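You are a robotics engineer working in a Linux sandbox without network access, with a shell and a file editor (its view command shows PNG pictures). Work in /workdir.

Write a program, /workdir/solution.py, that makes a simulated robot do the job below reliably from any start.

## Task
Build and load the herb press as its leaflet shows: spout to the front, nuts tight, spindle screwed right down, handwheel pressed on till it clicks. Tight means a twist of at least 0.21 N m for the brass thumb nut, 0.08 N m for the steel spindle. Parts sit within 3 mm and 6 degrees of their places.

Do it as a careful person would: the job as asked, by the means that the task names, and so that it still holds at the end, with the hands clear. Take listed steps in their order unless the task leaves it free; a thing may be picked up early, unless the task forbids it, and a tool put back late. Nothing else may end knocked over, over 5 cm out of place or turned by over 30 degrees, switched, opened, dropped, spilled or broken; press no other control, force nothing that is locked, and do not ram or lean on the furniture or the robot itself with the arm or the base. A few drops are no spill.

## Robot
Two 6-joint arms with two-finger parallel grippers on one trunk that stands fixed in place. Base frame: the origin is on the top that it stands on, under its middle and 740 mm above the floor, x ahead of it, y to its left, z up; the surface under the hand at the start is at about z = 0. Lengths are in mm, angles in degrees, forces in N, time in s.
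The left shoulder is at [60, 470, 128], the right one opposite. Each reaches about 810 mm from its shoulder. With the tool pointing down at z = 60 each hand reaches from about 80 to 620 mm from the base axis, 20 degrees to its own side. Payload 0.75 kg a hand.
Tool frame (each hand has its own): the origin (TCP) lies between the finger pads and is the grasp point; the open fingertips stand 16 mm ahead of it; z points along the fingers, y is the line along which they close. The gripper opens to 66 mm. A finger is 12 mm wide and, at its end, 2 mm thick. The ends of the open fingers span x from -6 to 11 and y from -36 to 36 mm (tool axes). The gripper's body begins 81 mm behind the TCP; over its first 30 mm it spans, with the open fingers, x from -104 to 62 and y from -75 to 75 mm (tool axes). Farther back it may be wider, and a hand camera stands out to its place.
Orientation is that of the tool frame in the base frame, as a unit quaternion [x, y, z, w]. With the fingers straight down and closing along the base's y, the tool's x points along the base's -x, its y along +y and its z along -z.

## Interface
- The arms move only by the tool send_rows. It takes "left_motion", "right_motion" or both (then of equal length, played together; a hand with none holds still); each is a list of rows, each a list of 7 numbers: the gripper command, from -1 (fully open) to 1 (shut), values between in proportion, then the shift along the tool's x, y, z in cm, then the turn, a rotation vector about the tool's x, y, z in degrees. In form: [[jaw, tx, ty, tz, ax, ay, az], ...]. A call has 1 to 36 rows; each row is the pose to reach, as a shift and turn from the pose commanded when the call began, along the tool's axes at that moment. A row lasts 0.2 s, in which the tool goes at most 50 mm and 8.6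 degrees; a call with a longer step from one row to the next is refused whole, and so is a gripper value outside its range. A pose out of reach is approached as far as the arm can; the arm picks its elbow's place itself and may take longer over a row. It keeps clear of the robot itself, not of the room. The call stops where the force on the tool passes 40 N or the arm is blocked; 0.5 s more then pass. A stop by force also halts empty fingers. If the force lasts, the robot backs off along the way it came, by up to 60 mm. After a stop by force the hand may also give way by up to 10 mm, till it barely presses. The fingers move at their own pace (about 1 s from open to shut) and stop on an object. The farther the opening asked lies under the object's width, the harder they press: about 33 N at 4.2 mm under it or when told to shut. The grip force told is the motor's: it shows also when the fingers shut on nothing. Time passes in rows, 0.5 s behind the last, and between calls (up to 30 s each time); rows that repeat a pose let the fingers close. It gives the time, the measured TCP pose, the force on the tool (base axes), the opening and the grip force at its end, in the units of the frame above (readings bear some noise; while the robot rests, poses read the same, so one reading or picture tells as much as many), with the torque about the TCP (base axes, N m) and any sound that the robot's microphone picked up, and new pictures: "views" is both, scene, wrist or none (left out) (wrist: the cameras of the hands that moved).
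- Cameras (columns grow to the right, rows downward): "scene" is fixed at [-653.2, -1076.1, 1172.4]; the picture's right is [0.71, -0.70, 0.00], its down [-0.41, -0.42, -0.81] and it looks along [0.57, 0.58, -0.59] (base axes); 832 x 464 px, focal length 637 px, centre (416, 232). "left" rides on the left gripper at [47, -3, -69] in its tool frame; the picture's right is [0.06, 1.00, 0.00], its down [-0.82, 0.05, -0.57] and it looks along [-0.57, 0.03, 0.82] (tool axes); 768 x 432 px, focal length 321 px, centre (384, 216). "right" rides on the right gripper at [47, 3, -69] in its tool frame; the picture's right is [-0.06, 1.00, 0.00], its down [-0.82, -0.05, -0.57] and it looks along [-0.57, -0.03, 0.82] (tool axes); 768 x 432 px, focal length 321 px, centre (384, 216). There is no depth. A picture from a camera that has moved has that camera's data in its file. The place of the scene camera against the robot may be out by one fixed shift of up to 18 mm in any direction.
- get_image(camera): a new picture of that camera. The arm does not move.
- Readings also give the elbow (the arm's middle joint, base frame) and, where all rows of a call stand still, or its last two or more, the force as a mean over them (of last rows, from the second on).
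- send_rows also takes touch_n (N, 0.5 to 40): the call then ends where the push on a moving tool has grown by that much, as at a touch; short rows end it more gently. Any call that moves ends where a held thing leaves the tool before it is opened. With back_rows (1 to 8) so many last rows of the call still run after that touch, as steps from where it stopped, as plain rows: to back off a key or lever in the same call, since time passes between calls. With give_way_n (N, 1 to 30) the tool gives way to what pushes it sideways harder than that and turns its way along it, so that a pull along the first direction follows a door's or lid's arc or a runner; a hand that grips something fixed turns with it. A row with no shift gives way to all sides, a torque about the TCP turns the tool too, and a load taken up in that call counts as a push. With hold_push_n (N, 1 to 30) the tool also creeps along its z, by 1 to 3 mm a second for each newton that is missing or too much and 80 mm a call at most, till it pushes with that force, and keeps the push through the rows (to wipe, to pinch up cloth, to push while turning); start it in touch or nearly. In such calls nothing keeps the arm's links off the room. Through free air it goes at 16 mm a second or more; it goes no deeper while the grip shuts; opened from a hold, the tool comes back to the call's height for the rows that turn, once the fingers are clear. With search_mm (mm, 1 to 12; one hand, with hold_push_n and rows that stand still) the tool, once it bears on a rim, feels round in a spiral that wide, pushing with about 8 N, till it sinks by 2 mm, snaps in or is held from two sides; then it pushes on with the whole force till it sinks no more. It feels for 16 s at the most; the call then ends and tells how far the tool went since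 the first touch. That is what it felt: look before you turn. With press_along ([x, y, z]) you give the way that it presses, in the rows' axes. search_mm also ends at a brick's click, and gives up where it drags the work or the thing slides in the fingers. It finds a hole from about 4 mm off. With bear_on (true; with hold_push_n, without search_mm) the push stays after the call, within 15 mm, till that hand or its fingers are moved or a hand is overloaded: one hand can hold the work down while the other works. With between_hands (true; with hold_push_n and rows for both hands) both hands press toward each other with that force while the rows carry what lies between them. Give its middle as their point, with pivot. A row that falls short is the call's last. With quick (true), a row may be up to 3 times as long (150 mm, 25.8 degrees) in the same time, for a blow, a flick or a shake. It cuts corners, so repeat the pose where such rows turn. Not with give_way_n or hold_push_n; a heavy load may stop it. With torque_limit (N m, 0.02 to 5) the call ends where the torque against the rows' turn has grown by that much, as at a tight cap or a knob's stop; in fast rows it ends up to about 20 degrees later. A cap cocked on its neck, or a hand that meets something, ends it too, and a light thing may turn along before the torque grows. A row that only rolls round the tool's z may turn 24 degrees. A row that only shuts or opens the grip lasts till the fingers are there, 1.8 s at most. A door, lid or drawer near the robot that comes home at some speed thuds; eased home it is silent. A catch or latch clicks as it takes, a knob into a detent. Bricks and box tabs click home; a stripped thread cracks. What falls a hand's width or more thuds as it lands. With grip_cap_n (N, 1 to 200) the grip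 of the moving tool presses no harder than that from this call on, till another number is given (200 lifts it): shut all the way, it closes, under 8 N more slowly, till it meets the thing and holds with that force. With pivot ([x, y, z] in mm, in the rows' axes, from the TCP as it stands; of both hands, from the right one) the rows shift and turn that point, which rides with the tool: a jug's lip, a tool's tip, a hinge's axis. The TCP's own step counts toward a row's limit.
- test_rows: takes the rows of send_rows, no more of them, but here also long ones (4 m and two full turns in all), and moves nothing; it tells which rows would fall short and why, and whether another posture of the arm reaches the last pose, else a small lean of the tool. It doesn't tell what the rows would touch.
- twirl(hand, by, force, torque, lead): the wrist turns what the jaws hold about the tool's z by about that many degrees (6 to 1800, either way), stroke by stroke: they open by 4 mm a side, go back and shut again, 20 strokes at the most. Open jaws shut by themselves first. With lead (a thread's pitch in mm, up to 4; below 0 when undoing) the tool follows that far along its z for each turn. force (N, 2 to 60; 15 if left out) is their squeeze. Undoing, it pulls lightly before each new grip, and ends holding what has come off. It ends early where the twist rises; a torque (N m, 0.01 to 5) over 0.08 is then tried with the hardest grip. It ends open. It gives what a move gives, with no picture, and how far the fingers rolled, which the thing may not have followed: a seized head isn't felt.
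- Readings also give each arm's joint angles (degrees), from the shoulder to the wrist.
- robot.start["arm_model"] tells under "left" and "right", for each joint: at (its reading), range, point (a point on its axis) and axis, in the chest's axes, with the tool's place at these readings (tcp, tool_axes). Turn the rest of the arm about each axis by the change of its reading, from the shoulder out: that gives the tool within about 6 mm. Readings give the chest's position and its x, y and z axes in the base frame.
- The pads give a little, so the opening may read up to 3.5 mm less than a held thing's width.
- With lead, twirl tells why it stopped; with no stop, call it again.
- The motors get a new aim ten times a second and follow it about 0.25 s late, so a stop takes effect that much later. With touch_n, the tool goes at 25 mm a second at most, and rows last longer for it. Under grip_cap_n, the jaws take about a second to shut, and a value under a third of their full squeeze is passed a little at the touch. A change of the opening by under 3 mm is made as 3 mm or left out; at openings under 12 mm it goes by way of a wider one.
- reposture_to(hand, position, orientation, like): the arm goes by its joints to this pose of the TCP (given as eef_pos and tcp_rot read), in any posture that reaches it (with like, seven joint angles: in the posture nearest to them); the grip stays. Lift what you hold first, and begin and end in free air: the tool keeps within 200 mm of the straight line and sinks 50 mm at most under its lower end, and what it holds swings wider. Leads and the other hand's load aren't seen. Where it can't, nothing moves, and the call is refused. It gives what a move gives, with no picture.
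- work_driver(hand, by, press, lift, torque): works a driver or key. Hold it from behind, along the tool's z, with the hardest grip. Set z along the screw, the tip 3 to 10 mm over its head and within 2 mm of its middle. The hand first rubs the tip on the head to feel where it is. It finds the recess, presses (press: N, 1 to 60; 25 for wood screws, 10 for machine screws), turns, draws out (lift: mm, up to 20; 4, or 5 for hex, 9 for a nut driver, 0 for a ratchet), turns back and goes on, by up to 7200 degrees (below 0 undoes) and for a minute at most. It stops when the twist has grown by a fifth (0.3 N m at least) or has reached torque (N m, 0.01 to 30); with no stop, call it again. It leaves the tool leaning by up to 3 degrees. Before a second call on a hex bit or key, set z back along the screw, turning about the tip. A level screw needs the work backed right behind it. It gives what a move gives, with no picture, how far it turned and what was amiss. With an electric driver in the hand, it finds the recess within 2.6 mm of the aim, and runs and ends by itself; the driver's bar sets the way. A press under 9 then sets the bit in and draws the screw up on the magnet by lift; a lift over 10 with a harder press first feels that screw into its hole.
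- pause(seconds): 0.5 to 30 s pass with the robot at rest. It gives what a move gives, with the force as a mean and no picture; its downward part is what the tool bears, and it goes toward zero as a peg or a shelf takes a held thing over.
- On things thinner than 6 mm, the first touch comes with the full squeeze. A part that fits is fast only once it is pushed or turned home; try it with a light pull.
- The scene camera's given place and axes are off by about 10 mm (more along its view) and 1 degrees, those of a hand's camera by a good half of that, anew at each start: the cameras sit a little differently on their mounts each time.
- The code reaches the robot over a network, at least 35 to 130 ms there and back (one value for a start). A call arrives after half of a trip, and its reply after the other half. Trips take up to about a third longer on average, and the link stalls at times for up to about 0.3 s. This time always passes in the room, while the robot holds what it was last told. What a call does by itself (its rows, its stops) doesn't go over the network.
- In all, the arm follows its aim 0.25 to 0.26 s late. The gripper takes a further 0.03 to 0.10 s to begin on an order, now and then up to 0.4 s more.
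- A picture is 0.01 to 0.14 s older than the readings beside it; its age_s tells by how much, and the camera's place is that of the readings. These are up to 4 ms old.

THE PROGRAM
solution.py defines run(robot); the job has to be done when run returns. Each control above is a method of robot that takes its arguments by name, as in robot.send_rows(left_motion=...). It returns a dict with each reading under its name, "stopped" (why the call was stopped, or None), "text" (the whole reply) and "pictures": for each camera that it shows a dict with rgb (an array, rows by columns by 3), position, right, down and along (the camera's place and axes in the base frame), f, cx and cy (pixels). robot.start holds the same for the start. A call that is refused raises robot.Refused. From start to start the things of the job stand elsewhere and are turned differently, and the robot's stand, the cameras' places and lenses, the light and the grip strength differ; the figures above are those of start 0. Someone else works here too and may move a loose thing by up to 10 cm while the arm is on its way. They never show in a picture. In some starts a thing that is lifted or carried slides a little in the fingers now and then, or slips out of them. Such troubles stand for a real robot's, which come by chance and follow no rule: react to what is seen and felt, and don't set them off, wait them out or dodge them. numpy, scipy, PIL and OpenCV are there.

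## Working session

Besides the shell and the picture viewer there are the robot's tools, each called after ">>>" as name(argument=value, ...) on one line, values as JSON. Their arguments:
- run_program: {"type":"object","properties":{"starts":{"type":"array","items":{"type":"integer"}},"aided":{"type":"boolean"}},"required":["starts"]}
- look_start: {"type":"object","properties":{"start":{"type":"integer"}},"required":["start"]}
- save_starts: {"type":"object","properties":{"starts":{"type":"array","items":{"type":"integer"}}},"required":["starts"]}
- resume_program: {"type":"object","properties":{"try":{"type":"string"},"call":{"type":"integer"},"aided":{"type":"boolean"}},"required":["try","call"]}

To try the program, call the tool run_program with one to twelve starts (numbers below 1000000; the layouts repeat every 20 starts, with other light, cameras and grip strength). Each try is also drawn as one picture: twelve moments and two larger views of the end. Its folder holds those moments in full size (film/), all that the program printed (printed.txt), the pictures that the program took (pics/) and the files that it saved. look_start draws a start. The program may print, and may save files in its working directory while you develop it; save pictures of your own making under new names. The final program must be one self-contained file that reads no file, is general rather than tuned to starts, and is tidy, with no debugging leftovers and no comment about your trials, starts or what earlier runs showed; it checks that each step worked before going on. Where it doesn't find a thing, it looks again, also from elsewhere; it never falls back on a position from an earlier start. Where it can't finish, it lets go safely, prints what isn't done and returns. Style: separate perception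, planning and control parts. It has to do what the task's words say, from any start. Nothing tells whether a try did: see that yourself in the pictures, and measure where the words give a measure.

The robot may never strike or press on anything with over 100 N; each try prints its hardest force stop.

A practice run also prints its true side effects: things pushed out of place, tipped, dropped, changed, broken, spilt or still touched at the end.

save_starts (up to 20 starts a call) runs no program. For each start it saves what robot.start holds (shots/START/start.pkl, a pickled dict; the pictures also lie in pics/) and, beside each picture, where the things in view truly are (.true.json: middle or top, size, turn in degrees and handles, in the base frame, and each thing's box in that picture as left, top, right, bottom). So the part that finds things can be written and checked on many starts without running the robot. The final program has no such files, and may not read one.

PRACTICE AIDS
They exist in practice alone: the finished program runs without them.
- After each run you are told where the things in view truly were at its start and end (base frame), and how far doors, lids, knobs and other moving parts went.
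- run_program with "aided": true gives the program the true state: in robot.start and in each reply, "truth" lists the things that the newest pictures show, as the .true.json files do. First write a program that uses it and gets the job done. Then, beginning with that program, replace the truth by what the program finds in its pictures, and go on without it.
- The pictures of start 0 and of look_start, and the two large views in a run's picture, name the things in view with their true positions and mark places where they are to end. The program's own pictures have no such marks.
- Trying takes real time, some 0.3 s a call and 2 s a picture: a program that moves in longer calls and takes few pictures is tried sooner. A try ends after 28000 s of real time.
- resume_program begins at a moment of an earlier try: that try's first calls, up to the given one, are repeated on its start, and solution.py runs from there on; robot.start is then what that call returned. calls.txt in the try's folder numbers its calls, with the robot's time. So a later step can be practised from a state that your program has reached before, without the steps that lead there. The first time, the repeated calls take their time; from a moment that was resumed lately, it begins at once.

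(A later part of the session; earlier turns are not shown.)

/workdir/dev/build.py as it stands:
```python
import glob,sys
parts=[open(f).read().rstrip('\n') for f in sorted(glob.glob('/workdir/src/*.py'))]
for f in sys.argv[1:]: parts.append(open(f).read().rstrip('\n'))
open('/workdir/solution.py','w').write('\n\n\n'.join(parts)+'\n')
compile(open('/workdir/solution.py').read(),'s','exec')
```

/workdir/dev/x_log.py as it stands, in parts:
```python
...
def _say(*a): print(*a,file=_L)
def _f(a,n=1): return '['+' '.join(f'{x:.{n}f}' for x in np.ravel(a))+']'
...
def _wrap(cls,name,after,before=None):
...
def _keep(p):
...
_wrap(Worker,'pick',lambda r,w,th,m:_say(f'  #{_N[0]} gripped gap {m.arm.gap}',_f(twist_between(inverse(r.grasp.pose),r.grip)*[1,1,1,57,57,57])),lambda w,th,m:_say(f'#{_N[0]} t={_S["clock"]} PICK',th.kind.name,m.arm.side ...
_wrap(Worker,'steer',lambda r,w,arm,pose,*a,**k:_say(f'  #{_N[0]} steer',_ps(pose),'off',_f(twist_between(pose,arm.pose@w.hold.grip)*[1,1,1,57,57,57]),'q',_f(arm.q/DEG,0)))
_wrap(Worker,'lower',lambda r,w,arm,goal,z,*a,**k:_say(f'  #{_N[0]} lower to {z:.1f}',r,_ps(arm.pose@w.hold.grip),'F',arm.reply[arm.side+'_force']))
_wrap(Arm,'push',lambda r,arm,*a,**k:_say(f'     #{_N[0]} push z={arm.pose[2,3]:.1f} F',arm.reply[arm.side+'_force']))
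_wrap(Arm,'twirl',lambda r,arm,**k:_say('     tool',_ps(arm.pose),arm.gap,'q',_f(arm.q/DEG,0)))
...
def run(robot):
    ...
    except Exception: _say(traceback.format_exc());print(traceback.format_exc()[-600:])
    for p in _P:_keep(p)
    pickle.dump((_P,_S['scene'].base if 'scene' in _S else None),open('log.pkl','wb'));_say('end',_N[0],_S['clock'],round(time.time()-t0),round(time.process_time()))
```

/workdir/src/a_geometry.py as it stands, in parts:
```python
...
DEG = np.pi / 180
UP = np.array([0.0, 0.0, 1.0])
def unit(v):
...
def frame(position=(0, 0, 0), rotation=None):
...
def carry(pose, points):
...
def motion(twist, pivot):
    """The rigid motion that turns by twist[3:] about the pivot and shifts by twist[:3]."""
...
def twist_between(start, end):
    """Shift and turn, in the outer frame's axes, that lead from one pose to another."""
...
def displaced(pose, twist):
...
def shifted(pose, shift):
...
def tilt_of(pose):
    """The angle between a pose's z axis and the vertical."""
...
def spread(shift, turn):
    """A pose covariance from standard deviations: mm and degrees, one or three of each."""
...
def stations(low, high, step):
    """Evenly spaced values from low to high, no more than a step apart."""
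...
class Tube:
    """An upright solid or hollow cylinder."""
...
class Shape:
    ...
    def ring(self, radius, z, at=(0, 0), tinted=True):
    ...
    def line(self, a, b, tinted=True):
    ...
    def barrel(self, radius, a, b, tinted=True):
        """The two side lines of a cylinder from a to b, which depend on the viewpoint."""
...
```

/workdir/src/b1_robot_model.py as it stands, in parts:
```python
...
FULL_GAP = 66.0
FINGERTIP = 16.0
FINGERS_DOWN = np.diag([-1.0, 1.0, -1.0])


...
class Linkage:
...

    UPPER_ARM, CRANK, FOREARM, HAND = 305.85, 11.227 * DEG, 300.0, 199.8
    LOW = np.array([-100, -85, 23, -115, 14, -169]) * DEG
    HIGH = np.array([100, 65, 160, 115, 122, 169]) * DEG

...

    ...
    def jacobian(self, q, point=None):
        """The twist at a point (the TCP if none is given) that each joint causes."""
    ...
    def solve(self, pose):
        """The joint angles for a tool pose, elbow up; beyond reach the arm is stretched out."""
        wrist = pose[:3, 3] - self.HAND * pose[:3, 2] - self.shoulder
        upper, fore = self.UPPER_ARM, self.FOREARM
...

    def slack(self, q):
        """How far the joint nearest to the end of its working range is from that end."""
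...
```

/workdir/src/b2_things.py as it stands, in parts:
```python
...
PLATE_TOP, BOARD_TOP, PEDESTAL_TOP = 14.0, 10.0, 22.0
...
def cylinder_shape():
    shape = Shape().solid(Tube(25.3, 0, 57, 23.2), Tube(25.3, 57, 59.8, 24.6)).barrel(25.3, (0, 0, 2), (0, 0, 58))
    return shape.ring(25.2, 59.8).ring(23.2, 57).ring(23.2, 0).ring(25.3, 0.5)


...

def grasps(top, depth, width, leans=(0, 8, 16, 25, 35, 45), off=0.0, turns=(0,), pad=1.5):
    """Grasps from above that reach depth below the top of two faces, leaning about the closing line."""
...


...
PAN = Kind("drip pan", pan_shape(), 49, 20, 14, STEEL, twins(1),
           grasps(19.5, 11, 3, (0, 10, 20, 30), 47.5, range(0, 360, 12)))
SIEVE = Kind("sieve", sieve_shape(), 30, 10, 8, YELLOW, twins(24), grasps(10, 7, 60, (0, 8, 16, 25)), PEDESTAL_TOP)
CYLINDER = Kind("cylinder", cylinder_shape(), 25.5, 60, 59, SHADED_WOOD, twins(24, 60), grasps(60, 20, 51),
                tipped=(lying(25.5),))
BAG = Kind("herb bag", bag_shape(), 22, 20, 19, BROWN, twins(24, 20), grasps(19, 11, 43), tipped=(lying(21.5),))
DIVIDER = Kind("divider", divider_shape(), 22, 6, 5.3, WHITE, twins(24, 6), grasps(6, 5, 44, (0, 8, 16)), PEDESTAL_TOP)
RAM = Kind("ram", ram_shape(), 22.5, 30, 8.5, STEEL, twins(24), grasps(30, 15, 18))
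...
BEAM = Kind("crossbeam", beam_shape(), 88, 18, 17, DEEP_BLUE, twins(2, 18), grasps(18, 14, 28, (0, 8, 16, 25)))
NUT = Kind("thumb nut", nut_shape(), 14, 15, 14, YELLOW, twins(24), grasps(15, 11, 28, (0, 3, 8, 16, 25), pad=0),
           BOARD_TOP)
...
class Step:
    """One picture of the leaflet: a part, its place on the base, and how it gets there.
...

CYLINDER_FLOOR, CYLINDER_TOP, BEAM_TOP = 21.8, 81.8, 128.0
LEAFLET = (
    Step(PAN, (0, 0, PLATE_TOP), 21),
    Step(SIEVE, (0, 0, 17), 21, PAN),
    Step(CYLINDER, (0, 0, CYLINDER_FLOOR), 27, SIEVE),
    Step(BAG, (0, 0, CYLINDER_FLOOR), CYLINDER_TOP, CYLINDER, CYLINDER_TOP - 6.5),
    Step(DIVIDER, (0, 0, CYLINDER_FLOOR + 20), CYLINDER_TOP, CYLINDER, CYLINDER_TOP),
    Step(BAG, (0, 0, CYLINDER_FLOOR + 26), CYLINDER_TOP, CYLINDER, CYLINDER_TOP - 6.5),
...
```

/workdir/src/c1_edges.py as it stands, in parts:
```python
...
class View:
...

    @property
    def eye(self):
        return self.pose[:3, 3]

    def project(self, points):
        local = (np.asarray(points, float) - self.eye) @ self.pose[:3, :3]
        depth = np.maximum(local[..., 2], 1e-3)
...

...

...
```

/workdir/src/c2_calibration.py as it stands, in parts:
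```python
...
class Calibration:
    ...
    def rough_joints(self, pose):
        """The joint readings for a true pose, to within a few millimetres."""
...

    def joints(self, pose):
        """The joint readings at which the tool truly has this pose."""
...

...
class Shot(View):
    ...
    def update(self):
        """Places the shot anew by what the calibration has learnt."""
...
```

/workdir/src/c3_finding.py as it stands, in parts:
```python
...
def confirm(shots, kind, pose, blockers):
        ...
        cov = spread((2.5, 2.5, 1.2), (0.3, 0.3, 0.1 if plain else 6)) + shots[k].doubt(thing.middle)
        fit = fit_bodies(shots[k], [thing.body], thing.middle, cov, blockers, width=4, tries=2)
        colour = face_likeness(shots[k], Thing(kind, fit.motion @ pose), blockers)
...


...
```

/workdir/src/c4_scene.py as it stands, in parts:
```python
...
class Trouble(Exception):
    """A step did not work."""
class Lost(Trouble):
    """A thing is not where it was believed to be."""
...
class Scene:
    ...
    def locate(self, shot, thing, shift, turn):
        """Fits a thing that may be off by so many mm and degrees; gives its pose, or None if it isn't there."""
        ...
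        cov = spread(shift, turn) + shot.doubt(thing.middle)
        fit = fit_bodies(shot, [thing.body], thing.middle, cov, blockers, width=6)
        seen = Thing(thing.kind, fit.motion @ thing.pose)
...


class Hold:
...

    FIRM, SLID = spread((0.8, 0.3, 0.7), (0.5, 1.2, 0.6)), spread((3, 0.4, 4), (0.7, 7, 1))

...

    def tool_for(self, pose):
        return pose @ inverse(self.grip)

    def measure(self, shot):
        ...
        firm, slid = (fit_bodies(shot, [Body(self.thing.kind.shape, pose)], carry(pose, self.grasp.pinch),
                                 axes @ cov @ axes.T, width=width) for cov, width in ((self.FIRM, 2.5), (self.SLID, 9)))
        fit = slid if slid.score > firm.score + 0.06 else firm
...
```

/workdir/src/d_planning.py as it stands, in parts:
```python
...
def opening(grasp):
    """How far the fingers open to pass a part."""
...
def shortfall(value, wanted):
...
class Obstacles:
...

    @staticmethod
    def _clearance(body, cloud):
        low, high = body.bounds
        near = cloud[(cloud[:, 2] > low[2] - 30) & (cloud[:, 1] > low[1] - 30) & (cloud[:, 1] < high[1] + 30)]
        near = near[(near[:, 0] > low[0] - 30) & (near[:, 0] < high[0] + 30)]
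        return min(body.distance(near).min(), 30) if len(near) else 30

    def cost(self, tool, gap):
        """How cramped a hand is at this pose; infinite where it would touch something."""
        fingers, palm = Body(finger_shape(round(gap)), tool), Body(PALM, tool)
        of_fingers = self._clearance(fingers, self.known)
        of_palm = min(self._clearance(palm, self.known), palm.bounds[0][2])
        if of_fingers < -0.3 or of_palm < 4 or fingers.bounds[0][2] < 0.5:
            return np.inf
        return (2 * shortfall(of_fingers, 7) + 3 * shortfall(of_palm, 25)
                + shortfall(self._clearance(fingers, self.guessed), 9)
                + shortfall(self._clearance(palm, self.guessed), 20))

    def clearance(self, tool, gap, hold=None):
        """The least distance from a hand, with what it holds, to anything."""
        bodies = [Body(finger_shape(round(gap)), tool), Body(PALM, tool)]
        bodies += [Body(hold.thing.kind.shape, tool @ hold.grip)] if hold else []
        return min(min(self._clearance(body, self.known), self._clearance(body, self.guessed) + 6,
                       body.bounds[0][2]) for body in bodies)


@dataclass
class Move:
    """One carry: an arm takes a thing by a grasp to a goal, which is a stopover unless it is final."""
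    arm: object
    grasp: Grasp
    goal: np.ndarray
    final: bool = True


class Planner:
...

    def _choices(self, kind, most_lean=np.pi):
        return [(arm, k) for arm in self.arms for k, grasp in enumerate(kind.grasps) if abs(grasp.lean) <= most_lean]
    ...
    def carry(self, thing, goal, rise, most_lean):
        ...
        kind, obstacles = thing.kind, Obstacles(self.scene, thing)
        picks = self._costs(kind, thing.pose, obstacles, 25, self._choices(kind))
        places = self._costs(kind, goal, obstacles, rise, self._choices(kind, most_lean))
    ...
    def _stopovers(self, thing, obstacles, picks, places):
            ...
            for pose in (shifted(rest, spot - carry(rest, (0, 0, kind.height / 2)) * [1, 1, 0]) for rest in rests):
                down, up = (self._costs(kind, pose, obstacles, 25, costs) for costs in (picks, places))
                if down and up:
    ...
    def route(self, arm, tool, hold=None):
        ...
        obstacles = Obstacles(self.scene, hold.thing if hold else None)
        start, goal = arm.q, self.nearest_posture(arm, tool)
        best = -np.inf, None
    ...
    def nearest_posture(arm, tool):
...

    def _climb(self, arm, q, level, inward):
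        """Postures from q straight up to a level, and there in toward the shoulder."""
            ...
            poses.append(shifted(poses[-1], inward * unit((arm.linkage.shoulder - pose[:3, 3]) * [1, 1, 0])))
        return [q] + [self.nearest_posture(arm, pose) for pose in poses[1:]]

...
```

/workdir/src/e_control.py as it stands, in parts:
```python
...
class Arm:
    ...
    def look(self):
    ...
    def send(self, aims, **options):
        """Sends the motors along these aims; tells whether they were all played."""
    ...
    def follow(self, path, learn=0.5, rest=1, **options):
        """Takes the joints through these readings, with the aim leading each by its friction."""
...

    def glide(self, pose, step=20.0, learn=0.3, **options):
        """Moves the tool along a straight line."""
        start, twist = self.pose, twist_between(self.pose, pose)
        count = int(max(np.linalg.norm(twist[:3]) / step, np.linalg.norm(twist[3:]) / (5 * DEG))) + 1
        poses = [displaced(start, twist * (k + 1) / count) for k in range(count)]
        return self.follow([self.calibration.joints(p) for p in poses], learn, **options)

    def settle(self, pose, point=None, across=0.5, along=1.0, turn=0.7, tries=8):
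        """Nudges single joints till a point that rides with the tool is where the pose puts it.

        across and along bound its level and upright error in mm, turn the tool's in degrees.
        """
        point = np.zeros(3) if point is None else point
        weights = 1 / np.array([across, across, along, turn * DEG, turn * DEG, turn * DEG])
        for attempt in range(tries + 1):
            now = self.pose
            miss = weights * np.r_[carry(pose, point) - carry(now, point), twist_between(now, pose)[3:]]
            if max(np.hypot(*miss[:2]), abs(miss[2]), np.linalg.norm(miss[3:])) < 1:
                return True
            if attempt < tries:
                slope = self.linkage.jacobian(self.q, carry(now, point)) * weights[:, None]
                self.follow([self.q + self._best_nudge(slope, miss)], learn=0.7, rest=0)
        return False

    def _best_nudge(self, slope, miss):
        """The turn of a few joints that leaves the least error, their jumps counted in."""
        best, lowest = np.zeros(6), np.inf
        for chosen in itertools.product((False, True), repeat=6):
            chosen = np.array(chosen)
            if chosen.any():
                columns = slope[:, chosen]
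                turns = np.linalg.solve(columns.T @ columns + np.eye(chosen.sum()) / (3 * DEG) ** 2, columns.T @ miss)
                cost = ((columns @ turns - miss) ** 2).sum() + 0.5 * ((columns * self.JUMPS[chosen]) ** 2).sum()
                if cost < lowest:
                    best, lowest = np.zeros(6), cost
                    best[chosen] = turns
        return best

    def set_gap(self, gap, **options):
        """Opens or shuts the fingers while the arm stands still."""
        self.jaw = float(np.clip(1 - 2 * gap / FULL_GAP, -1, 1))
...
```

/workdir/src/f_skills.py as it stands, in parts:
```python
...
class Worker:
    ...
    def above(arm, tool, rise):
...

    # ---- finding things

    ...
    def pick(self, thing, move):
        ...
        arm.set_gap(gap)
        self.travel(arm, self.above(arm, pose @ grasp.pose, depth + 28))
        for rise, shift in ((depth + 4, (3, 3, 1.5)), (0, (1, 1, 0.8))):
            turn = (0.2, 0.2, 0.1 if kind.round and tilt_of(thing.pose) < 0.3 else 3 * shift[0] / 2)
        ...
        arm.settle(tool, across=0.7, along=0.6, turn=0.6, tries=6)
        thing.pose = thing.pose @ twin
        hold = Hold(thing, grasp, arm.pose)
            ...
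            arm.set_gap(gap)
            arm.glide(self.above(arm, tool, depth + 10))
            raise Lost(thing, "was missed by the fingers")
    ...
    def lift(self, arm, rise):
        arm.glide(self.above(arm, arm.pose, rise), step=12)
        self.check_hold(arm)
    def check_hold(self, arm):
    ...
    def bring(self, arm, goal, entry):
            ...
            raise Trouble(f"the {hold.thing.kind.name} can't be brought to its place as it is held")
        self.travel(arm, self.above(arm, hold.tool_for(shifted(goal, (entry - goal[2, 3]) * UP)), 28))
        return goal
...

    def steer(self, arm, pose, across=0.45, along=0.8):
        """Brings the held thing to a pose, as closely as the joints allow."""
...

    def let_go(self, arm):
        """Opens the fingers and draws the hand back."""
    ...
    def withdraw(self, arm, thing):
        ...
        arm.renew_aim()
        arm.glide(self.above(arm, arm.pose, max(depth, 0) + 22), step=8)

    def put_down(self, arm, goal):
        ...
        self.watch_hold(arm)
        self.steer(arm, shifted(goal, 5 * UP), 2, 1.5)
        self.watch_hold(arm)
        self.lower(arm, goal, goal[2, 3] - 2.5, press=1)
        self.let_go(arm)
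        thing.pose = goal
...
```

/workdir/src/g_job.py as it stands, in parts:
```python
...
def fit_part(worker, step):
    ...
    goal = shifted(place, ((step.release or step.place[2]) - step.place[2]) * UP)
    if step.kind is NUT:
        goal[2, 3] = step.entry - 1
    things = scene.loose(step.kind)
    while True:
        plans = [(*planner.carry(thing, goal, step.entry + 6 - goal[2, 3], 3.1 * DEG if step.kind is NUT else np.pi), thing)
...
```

```bash
cd /workdir && python3 - <<'E'
def sub(p,*pairs):
    s=open(p).read()
    for a,b in zip(pairs[::2],pairs[1::2]):
        assert a in s,(p,a)
        s=s.replace(a,b)
    open(p,'w').write(s)
open('dev/ed.py','w').write('''def sub(p,*pairs):
    import glob
    p=glob.glob('/workdir/src/'+p+'*')[0] if '/' not in p else p
    s=open(p).read()
    for a,b in zip(pairs[::2],pairs[1::2]):
        if isinstance(a,tuple):
            i=s.index(a[0]);j=s.index(a[1],i+1) if a[1] else len(s);s=s[:i]+b+s[j:]
        else:
            assert a in s,(p,a)
            s=s.replace(a,b)
    open(p,'w').write(s)
''')
import sys;sys.path.insert(0,'dev')
from ed import sub
sub('b2','Tube(25.3, 0, 57, 23.2), Tube(25.3, 57, 59.8, 24.6)).barrel(25.3,','Tube(25.4, 0, 57, 23.3), Tube(25.4, 57, 60, 24.7)).barrel(25.4,',
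 'ring(25.2, 59.8).ring(23.2, 57).ring(23.2, 0).ring(25.3, 0.5)','ring(25.35, 60).ring(23.3, 57).ring(23.3, 0).ring(25.4, 0.5)',
 'turns=(0,), pad=1.5)','turns=(0,), pad=3.4)','grasps(6, 5, 44,','grasps(6, 4.2, 44,',
 'CYLINDER_FLOOR, CYLINDER_TOP, BEAM_TOP = 21.8, 81.8, 128.0','CYLINDER_FLOOR, CYLINDER_TOP, BEAM_TOP = 23.0, 83.0, 130.0',
 'Step(PAN, (0, 0, PLATE_TOP), 21)','Step(PAN, (0, 0, PLATE_TOP), 22)','Step(SIEVE, (0, 0, 17), 21, PAN)','Step(SIEVE, (0, 0, 18), 23, PAN)','CYLINDER_FLOOR), 27, SIEVE','CYLINDER_FLOOR), 28, SIEVE',
 'CYLINDER_TOP, CYLINDER, CYLINDER_TOP),','CYLINDER_TOP, CYLINDER, CYLINDER_TOP - 0.8),')
sub('b1','''    UPPER_ARM, CRANK, FOREARM, HAND = 305.85, 11.227 * DEG, 300.0, 199.8
    LOW = np.array([-100, -85, 23, -115, 14, -169]) * DEG
    HIGH = np.array([100, 65, 160, 115, 122, 169]) * DEG''','''    UPPER_ARM, CRANK, FOREARM, HAND, REACH = 305.85, 11.227 * DEG, 300.0, 199.8, 599.0
    LOW = np.array([-100, -85, 5, -115, 14, -167]) * DEG
    HIGH = np.array([100, 63, 160, 115, 119, 167]) * DEG''',
 ('    def slack(',None),'''    def wrist(self, pose):
        return pose[:3, 3] - self.HAND * pose[:3, 2]

    def leant(self, pose, pivot):
        """The pose, leant about a point as little as it takes for the wrist to be within reach."""
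        home, back = self.shoulder - pivot, self.wrist(pose) - pivot
        most = (home @ home + back @ back - self.REACH ** 2) / (2 * np.linalg.norm(home) * np.linalg.norm(back))
        excess = np.arccos(np.clip(unit(home) @ unit(back), -1, 1)) - np.arccos(np.clip(most, -1, 1))
        return pose if excess <= 0 else motion(np.r_[0, 0, 0, excess * unit(np.cross(back, home))], pivot) @ pose
''','wrist = pose[:3, 3] - self.HAND * pose[:3, 2] - self.shoulder','wrist = self.wrist(pose) - self.shoulder')
sub('c2','''    def joints(self, pose):''','''    def slack(self, pose):
        """What an arm has to spare at a pose: the least of degrees in a joint and of mm in reach."""
        q, linkage = self.rough_joints(pose), self.linkage
        reach = np.linalg.norm(linkage.wrist(pose) - self.values[10:13] - linkage.shoulder)
        return min((q - linkage.LOW).min() / DEG, (linkage.HIGH - q).min() / DEG, linkage.REACH - reach)

    def reachable(self, pose, point=(0, 0, 0)):
        """The pose, leant if need be about a point that rides with the tool."""
        pose = shifted(pose, -self.values[10:13])
        return shifted(self.linkage.leant(pose, carry(pose, point)), self.values[10:13])

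    def posture(self, pose):
        """The joint readings that bring the tool nearest to a pose."""
        return np.clip(self.joints(self.reachable(pose)), self.linkage.LOW - 5 * DEG, self.linkage.HIGH + 5 * DEG)

    def joints(self, pose):''')
sub('c3','width=4, tries=2)','4, 2, size_doubt=0.01)')
sub('c4','blockers, width=6)','blockers, width=6, size_doubt=0.01)','width=width) for cov, width in ((self.FIRM, 2.5), (self.SLID, 9)))','width=width, size_doubt=0.006)\n                      for cov, width in ((self.FIRM, 2.5), (self.SLID, 9)))',
 'spread((0.8, 0.3, 0.7), (0.5, 1.2, 0.6)), spread((3, 0.4, 4), (0.7, 7, 1))','spread((0.8, 0.3, 0.7), (0.5, 1.2, 1.5)), spread((3, 0.4, 4), (0.7, 5, 2))')
sub('d_',('    @staticmethod\n    def posture_cost','    def _choices'),'''    @staticmethod
    def posture_cost(arm, tool, rise, least_slack):
        """How awkward a pose of the tool, and the pose so much above it, are for an arm."""
        if tool[2, 2] > -0.45:
            return np.inf
        slack = min(arm.calibration.slack(shifted(tool, z * UP)) for z in (0, rise))
        if slack < least_slack:
            return np.inf
        q, off_plumb = arm.calibration.rough_joints(tool), np.pi - tilt_of(tool)
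        return (1.5 * shortfall(slack, 14) + 0.25 * (q[5] / np.pi) ** 2 + 0.3 * (q[3] / np.pi) ** 2
                + 0.5 * (off_plumb / (25 * DEG)) ** 2 + 80 * tool[2, 1] ** 2)

    def best_twin(self, arm, kind, pose, tool_in_part, gap, obstacles, rise, least_slack=-8):
        """Of the poses that are the same to a part as this one, the handiest: (cost, pose)."""
        options = [(self.posture_cost(arm, pose @ twin @ tool_in_part, rise, least_slack), pose @ twin)
                   for twin in kind.twins]
        best = np.inf, None
        for cost, option in sorted(options, key=lambda item: item[0]):
            if cost >= best[0]:
                break
            cost += obstacles.cost(option @ tool_in_part, gap)
            if cost < best[0]:
                best = cost, option
        return best

    def _costs(self, kind, pose, obstacles, rise, choices):
        """The cost of each (arm, grasp) for a part at this pose, where it is possible."""
        costs = {}
        for arm, k in choices:
            grasp = kind.grasps[k]
            costs[arm, k], _ = self.best_twin(arm, kind, pose, grasp.pose, opening(grasp), obstacles, rise, 0)
        return {choice: cost for choice, cost in costs.items() if cost < np.inf}

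''','self.nearest_posture(arm, tool)','arm.calibration.posture(tool)',('    @staticmethod\n    def nearest_posture','    def _climb'),'','self.nearest_posture(arm, pose)','arm.calibration.posture(pose)',
 'obstacles, 25, self._choices(kind))','obstacles, 15, self._choices(kind))','obstacles, 25, costs)','obstacles, 15, costs)')
sub('e_',('    def glide(','    def set_gap'),'''    def glide(self, pose, step=20.0, learn=0.3, **options):
        """Moves the tool along a straight line."""
        start, twist = self.pose, twist_between(self.pose, pose)
        count = int(max(np.linalg.norm(twist[:3]) / step, np.linalg.norm(twist[3:]) / (5 * DEG))) + 1
        poses = [displaced(start, twist * (k + 1) / count) for k in range(count)]
        return self.follow([self.calibration.posture(p) for p in poses], learn, **options)

    def _nodded(self, q, point, z):
        """The posture q with the shoulder turned so that a point that rides with the tool is at a height."""
        for _ in range(2):
            here = carry(self.calibration.pose(q), point)
            q = q + self.SHOULDER * (z - here[2]) / self.linkage.jacobian(q, here)[2, 1]
        return q

    def height(self, point):
        return carry(self.pose, point)[2]

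    def align(self, pose, point, hover, across=0.4, turn=0.6, tries=8):
        """Hovers so that the shoulder alone can bring the tool down to a pose.

        The other joints then stay put in their friction, which makes the last move exact. across bounds the
        error, in mm, of a point that rides with the tool, and turn that of the tool in degrees.
        """
        pose = self.calibration.reachable(pose, point)
        goal = carry(pose, point)
        waiting = self.calibration.pose(self._nodded(self.calibration.joints(pose), point, goal[2] + hover))
        if np.linalg.norm(carry(waiting, point) - carry(self.pose, point)) > 3.5:
            self.glide(waiting, step=8)
        weights = 1 / np.array([across, across, 1, turn * DEG, turn * DEG, turn * DEG])
        for attempt in range(tries + 1):
            q = self._nodded(self.q, point, goal[2])
            now = self.calibration.pose(q)
            miss = weights * np.r_[goal - carry(now, point), twist_between(now, pose)[3:]]
            if max(np.linalg.norm(miss[:3]), np.linalg.norm(miss[3:])) < 1 or attempt == tries:
                return attempt < tries
            slope = self.linkage.jacobian(q, carry(now, point)) * weights[:, None]
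            q = self.q + self._best_nudge(slope - np.outer(slope[:, 1], slope[2] / slope[2, 1]), miss)
            if not -1.5 < carry(self.calibration.pose(q), point)[2] - goal[2] - hover < 3:
                q = self._nodded(q, point, goal[2] + hover)
            self.follow([q], learn=0.7, rest=0)

    def _best_nudge(self, slope, miss):
        """The turn of a few joints that leaves the least error, their jumps counted in."""
        best, lowest = np.zeros(6), np.inf
        for count in range(1, 6):
            for chosen in map(list, itertools.combinations((0, 2, 3, 4, 5), count)):
                columns = slope[:, chosen]
                turns = np.linalg.solve(columns.T @ columns + np.eye(count) / (2 * DEG) ** 2, columns.T @ miss)
                cost = ((columns @ turns - miss) ** 2).sum() + 0.5 * ((columns * self.JUMPS[chosen]) ** 2).sum()
                if cost < lowest:
                    best, lowest = np.zeros(6), cost
                    best[chosen] = turns
        return best

    def dip(self, point, z, within=0.5, press=5.0):
        """Lowers a point to a height by the shoulder alone; gives how far above it the point stays.

        The motor's aim goes no more than press mm beyond where the arm should come free.
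        """
        start = self.height(point)
        if start > z + within:
            levels = stations(start, start + abs(start - z), 2.5)[1:]
            self.follow([self._nodded(self.q, point, 2 * start - level + 0.7) for level in levels], learn=0)
        for _ in range(8):
            more = min(self.height(point) - z, 2.0, press)
            if more <= within:
                break
            press -= more
            self.send([self.aim + self._nodded(self.q, point, self.height(point) - more) - self.q])
        return self.height(point) - z

''','''    JUMPS =''','''    SHOULDER = np.eye(6)[1]
    JUMPS =''')
sub('e_','''            levels = stations(start, start + abs(start - z), 2.5)[1:]
            self.follow([self._nodded(self.q, point, 2 * start - level + 0.7) for level in levels], learn=0)''','''            drops = stations(0, max(start - z - 0.7, 0.3), 2.5)[1:]
            self.follow([self._nodded(self.q, point, start - drop) for drop in drops], learn=0)''')
sub('f_',('    @staticmethod\n    def above','    # ---- finding'),'',
 'self.above(arm, pose @ grasp.pose, depth + 28)','shifted(pose @ grasp.pose, (depth + 28) * UP)',
 ('        for rise, shift in ((depth','        thing.pose = thing.pose @ twin'),'''        for shift in ((3, 3, 1.5), (1, 1, 0.8)):
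            turn = (0.2, 0.2, 0.1 if kind.round and tilt_of(thing.pose) < 0.3 else 3 * shift[0] / 2)
            seen = self.scene.locate(self.look(arm), thing, shift, turn)
            if seen is None:
                raise Lost(thing, "is not where it was")
            thing.pose = seen
            tool = thing.pose @ twin @ grasp.pose
            arm.align(shifted(tool, depth * UP), FINGERTIPS, 5, across=1.0, turn=1.2, tries=3)
        arm.align(tool, FINGERTIPS, 4, across=0.5, turn=0.6, tries=5)
        arm.dip(FINGERTIPS, carry(tool, FINGERTIPS)[2])
''','self.above(arm, tool, depth + 10)','shifted(tool, (depth + 10) * UP)','self.above(arm, arm.pose, rise)','shifted(arm.pose, rise * UP)',
 'self.above(arm, hold.tool_for(shifted(goal, (entry - goal[2, 3]) * UP)), 28)','hold.tool_for(shifted(goal, (entry + 26 - goal[2, 3]) * UP))',
 'self.above(arm, arm.pose, max(depth, 0) + 22)','shifted(arm.pose, (max(depth, 0) + 22) * UP)',
 ('    def steer(','    def let_go'),'''    def steer(self, arm, pose, across=0.4):
        """Brings the held thing to just above a pose, from where it can dip down to it."""
        hold = self.hold
        turn = max(across, 0.35 if hold.thing.kind is BEAM else 0.7)
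        arm.align(hold.tool_for(pose), hold.foot, 4.5, across, turn)
        self.check_hold(arm)

    def lower(self, arm, goal):
        """Lowers the held thing straight down to a goal; tells whether it got there."""
        hold = self.hold
        while True:
            level = max(goal[2, 3], arm.height(hold.foot) - 20)
            if arm.height(hold.foot) > level + 6:
                arm.glide(hold.tool_for(shifted(goal, (level + 2 - goal[2, 3]) * UP)), step=4, learn=0)
            short = arm.dip(hold.foot, level, within=0.5 if level == goal[2, 3] else 4)
            self.check_hold(arm)
            if short > 4 or level == goal[2, 3]:
                return short < 2.2

    def insert(self, arm, goal, entry):
        """Finds the way into a fit from just above it, and lowers the held thing to its goal."""
        self.watch_hold(arm)
        for miss in self.NEAR_MISSES:
            mouth = shifted(goal, (*miss, entry - 1 - goal[2, 3]))
            self.steer(arm, mouth, 1.2)
            self.watch_hold(arm)
            self.steer(arm, mouth)
            inside = max(entry - 6, goal[2, 3])
            if arm.dip(self.hold.foot, inside) < 2.2 and (inside == goal[2, 3] or self.lower(arm, goal)):
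                return
            arm.glide(self.hold.tool_for(shifted(mouth, 6 * UP)), step=8)
        raise Trouble(f"the {self.hold.thing.kind.name} does not go into its place")

''','''        self.steer(arm, shifted(goal, 5 * UP), 2, 1.5)
        self.watch_hold(arm)
        self.lower(arm, goal, goal[2, 3] - 2.5, press=1)
''','''        self.steer(arm, goal, 1.5)
        self.watch_hold(arm)
        arm.dip(self.hold.foot, goal[2, 3] - 1.5, press=3)
''')
sub('b1','FINGERTIP = 16.0\n','FINGERTIP = 16.0\nFINGERTIPS = np.array([0, 0, FINGERTIP - 4])\n')
sub('c4','''    def tool_for(''','''    @property
    def foot(self):
        """The middle of the thing's underside, in the tool frame."""
        return self.grip[:3, 3]

    def tool_for(''')
sub('g_','''        if step.kind is NUT:
            worker.lower(arm, goal, goal[2, 3] - 1)
''','''        if step.kind is NUT:
            arm.dip(worker.hold.foot, goal[2, 3] - 3, press=3)
        raise Trouble("twirl")
''')
sub('dev/x_log.py',("_wrap(Worker,'steer'","_wrap(Arm,'push'"),'''def _al(r,arm,pose,point,*a,**k):
    now=arm.calibration.pose(arm._nodded(arm.q,point,carry(pose,point)[2]));_S['al']=carry(pose,point)
    _say(f'  #{_N[0]} align',r,'off',_f(np.r_[carry(now,point)-carry(pose,point),twist_between(pose,now)[3:]/DEG]),f'h{arm.height(point)-carry(pose,point)[2]:.1f}',_f(arm.q/DEG,0) if k.get('tries',8)==3 or a[1:2]==(1.2,) else '')
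_wrap(Arm,'align',_al)
_wrap(Arm,'dip',lambda r,arm,point,z,*a,**k:_say(f'  #{_N[0]} dip to {z:.1f} short {r:.1f} xy',_f((carry(arm.pose,point)-_S['al'])[:2]),'F',arm.reply[arm.side+'_force']))
_A=[]
_wrap(Arm,'send',lambda r,arm,aims,**k:_A.append((_N[0],arm.side,_S['pre'],np.array(aims),arm.q.copy(),r)),lambda arm,aims,**k:_S.update(pre=(arm.aim.copy(),arm.q.copy())))
''',"    for p in _P:_keep(p)\n","    for p in _P:_keep(p)\n    pickle.dump(_A,open('aims.pkl','wb'))\n")
E
python3 dev/build.py dev/x_log.py; OMP_NUM_THREADS=1 timeout 500 python3 dev/plan.py 2 15 1 6 3
```

```text
2 50.0 pan l0(0.2); siev l0(1.7); cyli l8(0.3); bag r16(1.3); divi l0(0.7); bag r16(1.3); ram r16(0.6); pill l0(0.0); pill l25(1.0); cros l0(0.0); nut l-3(0.3); nut l0(3.4)@185,-35 r0(0.0); spin l0(0.0) tw l0; hand l0(0.0) 3
15 -50.0 pan r0(0.2); siev l8(2.9); cyli r0(0.2); bag r0(0.8); divi l16(1.1); bag r0(0.8); ram r0(0.1); pill l16(0.4); pill l45(3.4); cros r0(0.0); nut l0(0.4); nut l-3(3.3)@170,10 r0(0.0); spin l25(1.0) tw r0; hand r8(0.2) 3
1 0.0 pan r0(0.1); siev l0(1.7); cyli r0(0.2); bag r0(0.9); divi l0(0.7); bag r0(0.9); ram r16(0.6); pill l0(0.0); pill l35(2.0); cros r-8(0.2); nut l-3(0.3); nut l0(3.4)@200,10 r0(0.0); spin l16(0.4) tw l4; hand l16(0.4) 3
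6 50.0 pan r0(0.2); siev l0(1.7); cyli r-16(0.8); bag r16(1.3); divi l0(0.7); bag r16(1.3); ram l8(0.2); pill l0(0.0); pill l25(1.0); cros l0(0.0); nut l0(0.4); nut l0(3.4)@170,-5 r0(0.0); spin l0(0.0) tw l0; hand l0(0.0) 3
3 50.0 pan l0(0.4); siev l0(1.7); cyli r-16(0.8); bag r16(1.3); divi l0(0.7); bag r16(1.3); ram r16(0.6); pill l0(0.0); pill l25(1.0); cros l0(0.1); nut l-3(0.3); nut l-3(3.3)@170,-5 r0(0.0); spin FAIL no way was found to bring the spindle to its place; hand l0(0.0) 3
```

>>> run_program(starts=[2,15,1], aided=true)

```text
start 2: the program ran to its end; ended at 290 s after 234 calls; force stops 0; side effects: none; picture: runs/011_start2/film.png
truly, at the start (base frame, mm): drip pan middle [250.0, -125.0, 10.0], turned 26.0 degrees; brass sieve middle [329.0, 321.0, 27.0], turned -89.0 degrees; perforated cylinder middle [463.0, 43.0, 30.0], turned -40.0 degrees; herb bag middle [467.0, -159.0, 10.0], turned -123.0 degrees; white divider middle [331.0, 241.0, 25.0], turned -89.0 degrees; herb bag middle [399.0, -289.0, 10.0], turned 134.0 degrees; steel ram middle [462.0, -59.0, 15.0], turned -113.0 degrees; black pillar middle [466.0, 324.0, 59.0], turned -89.0 degrees; black pillar middle [467.0, 267.0, 59.0], turned -89.0 degrees; blue crossbeam middle [186.0, 44.0, 9.0], turned 166.0 degrees; brass thumb nut middle [401.0, 330.0, 18.0], turned -89.0 degrees; brass thumb nut middle [402.0, 280.0, 18.0], turned -89.0 degrees; steel spindle middle [411.0, 226.0, 47.0], turned -89.0 degrees; red handwheel middle [214.0, 151.0, 9.0], turned 165.0 degrees; wooden parts board middle [392.0, 277.0, 20.0], turned -89.0 degrees; green sprayer middle [280.0, -405.0, 46.0], turned -59.0 degrees
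truly, at the end (base frame, mm): drip pan middle [339.0, 52.0, 24.0], turned -92.0 degrees; brass sieve middle [351.0, 51.0, 23.0], turned -104.0 degrees; perforated cylinder middle [351.0, 51.0, 53.0], turned 6.0 degrees; white divider middle [351.0, 50.0, 46.0], turned -87.0 degrees; steel ram middle [460.0, -61.0, 15.0], turned -113.0 degrees; black pillar middle [466.0, 324.0, 59.0], turned -89.0 degrees; black pillar middle [467.0, 267.0, 59.0], turned -89.0 degrees; blue crossbeam middle [186.0, 44.0, 9.0], turned 166.0 degrees; brass thumb nut middle [401.0, 330.0, 18.0], turned -89.0 degrees; brass thumb nut middle [402.0, 280.0, 18.0], turned -89.0 degrees; steel spindle middle [411.0, 226.0, 47.0], turned -89.0 degrees; red handwheel middle [214.0, 151.0, 9.0], turned 165.0 degrees; press leaflet middle [629.0, 53.0, 133.0], turned -93.0 degrees; black ball holder middle [357.0, 530.0, 5.0], turned -90.0 degrees; orange cap middle [470.0, 450.0, 20.0], turned -90.0 degrees; wooden parts board middle [392.0, 277.0, 20.0], turned -89.0 degrees
Not done: the ram slipped from the fingers.

start 15: the program ran to its end; ended at 319 s after 276 calls; force stops 0; side effects: press bag is still touched; picture: runs/011_start15/film.png
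truly, at the start (base frame, mm): drip pan middle [266.0, -291.0, 10.0], turned -8.0 degrees; brass sieve middle [336.0, 228.0, 27.0], turned -89.0 degrees; perforated cylinder middle [245.0, -83.0, 30.0], turned -166.0 degrees; herb bag middle [460.0, -222.0, 10.0], turned 53.0 degrees; white divider middle [337.0, 148.0, 25.0], turned -89.0 degrees; herb bag middle [461.0, -132.0, 10.0], turned -180.0 degrees; steel ram middle [450.0, -314.0, 15.0], turned -2.0 degrees; black pillar middle [473.0, 231.0, 59.0], turned -89.0 degrees; black pillar middle [474.0, 174.0, 59.0], turned -89.0 degrees; blue crossbeam middle [125.0, -114.0, 9.0], turned 131.0 degrees; brass thumb nut middle [407.0, 237.0, 18.0], turned -89.0 degrees; brass thumb nut middle [408.0, 187.0, 18.0], turned -89.0 degrees; steel spindle middle [418.0, 133.0, 47.0], turned -89.0 degrees; red handwheel middle [134.0, 123.0, 9.0], turned 156.0 degrees; white roller ball middle [395.0, 430.0, 19.0], turned 90.0 degrees; white roller ball middle [470.0, 430.0, 19.0], turned 90.0 degrees
truly, at the end (base frame, mm): drip pan middle [341.0, -49.0, 24.0], turned -91.0 degrees; brass sieve middle [351.0, -49.0, 23.0], turned -89.0 degrees; perforated cylinder middle [352.0, -48.0, 53.0], turned -180.0 degrees; herb bag middle [351.0, -50.0, 90.0], turned 70.0 degrees; white divider middle [337.0, 148.0, 25.0], turned -89.0 degrees; herb bag middle [461.0, -132.0, 10.0], turned -180.0 degrees; steel ram middle [450.0, -314.0, 15.0], turned -2.0 degrees; black pillar middle [473.0, 231.0, 59.0], turned -89.0 degrees; black pillar middle [474.0, 174.0, 59.0], turned -89.0 degrees; blue crossbeam middle [125.0, -114.0, 9.0], turned 131.0 degrees; brass thumb nut middle [407.0, 237.0, 18.0], turned -89.0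 degrees; brass thumb nut middle [408.0, 187.0, 18.0], turned -89.0 degrees; red handwheel middle [134.0, 123.0, 9.0], turned 156.0 degrees; wooden parts board middle [398.0, 185.0, 20.0], turned -89.0 degrees; white roller ball middle [245.0, 430.0, 19.0], turned 90.0 degrees; white roller ball middle [320.0, 430.0, 19.0], turned 90.0 degrees
Not done: the herb bag does not go into its place.

start 1: the program ran to its end; ended at 167 s after 115 calls; force stops 0; side effects: none; picture: runs/011_start1/film.png
truly, at the start (base frame, mm): drip pan middle [245.0, -232.0, 10.0], turned -160.0 degrees; brass sieve middle [306.0, 306.0, 27.0], turned -81.0 degrees; perforated cylinder middle [106.0, 23.0, 30.0], turned -101.0 degrees; herb bag middle [397.0, -267.0, 10.0], turned 109.0 degrees; white divider middle [318.0, 227.0, 25.0], turned -81.0 degrees; herb bag middle [368.0, -176.0, 10.0], turned -155.0 degrees; steel ram middle [468.0, -10.0, 15.0], turned 61.0 degrees; black pillar middle [441.0, 326.0, 59.0], turned -81.0 degrees; black pillar middle [450.0, 270.0, 59.0], turned -81.0 degrees; blue crossbeam middle [182.0, -58.0, 9.0], turned -10.0 degrees; brass thumb nut middle [370.0, 331.0, 18.0], turned 69.0 degrees; brass thumb nut middle [384.0, 274.0, 18.0], turned -81.0 degrees; steel spindle middle [400.0, 222.0, 47.0], turned -81.0 degrees; red handwheel middle [183.0, 135.0, 9.0], turned -26.0 degrees; green sprayer middle [280.0, -455.0, 46.0], turned -59.0 degrees; wooden parts board middle [374.0, 270.0, 20.0], turned -81.0 degrees
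truly, at the end (base frame, mm): drip pan middle [338.0, 0.0, 24.0], turned -88.0 degrees; brass sieve middle [348.0, 1.0, 23.0], turned -96.0 degrees; perforated cylinder middle [106.0, 23.0, 30.0], turned -101.0 degrees; white divider middle [318.0, 227.0, 25.0], turned -81.0 degrees; steel ram middle [468.0, -10.0, 15.0], turned 61.0 degrees; black pillar middle [441.0, 326.0, 59.0], turned -81.0 degrees; blue crossbeam middle [182.0, -58.0, 9.0], turned -10.0 degrees; brass thumb nut middle [370.0, 331.0, 18.0], turned 69.0 degrees; brass thumb nut middle [384.0, 274.0, 18.0], turned -81.0 degrees; steel spindle middle [400.0, 222.0, 47.0], turned -81.0 degrees; red handwheel middle [183.0, 135.0, 9.0], turned -26.0 degrees; orange cap middle [245.0, 400.0, 20.0], turned -90.0 degrees; white roller ball middle [245.0, 480.0, 19.0], turned 90.0 degrees; orange cap middle [320.0, 400.0, 20.0], turned -90.0 degrees; white roller ball middle [320.0, 480.0, 19.0], turned 90.0 degrees; black ball holder middle [357.0, 480.0, 5.0], turned -90.0 degrees
Not done: the right arm was stopped: None.
```

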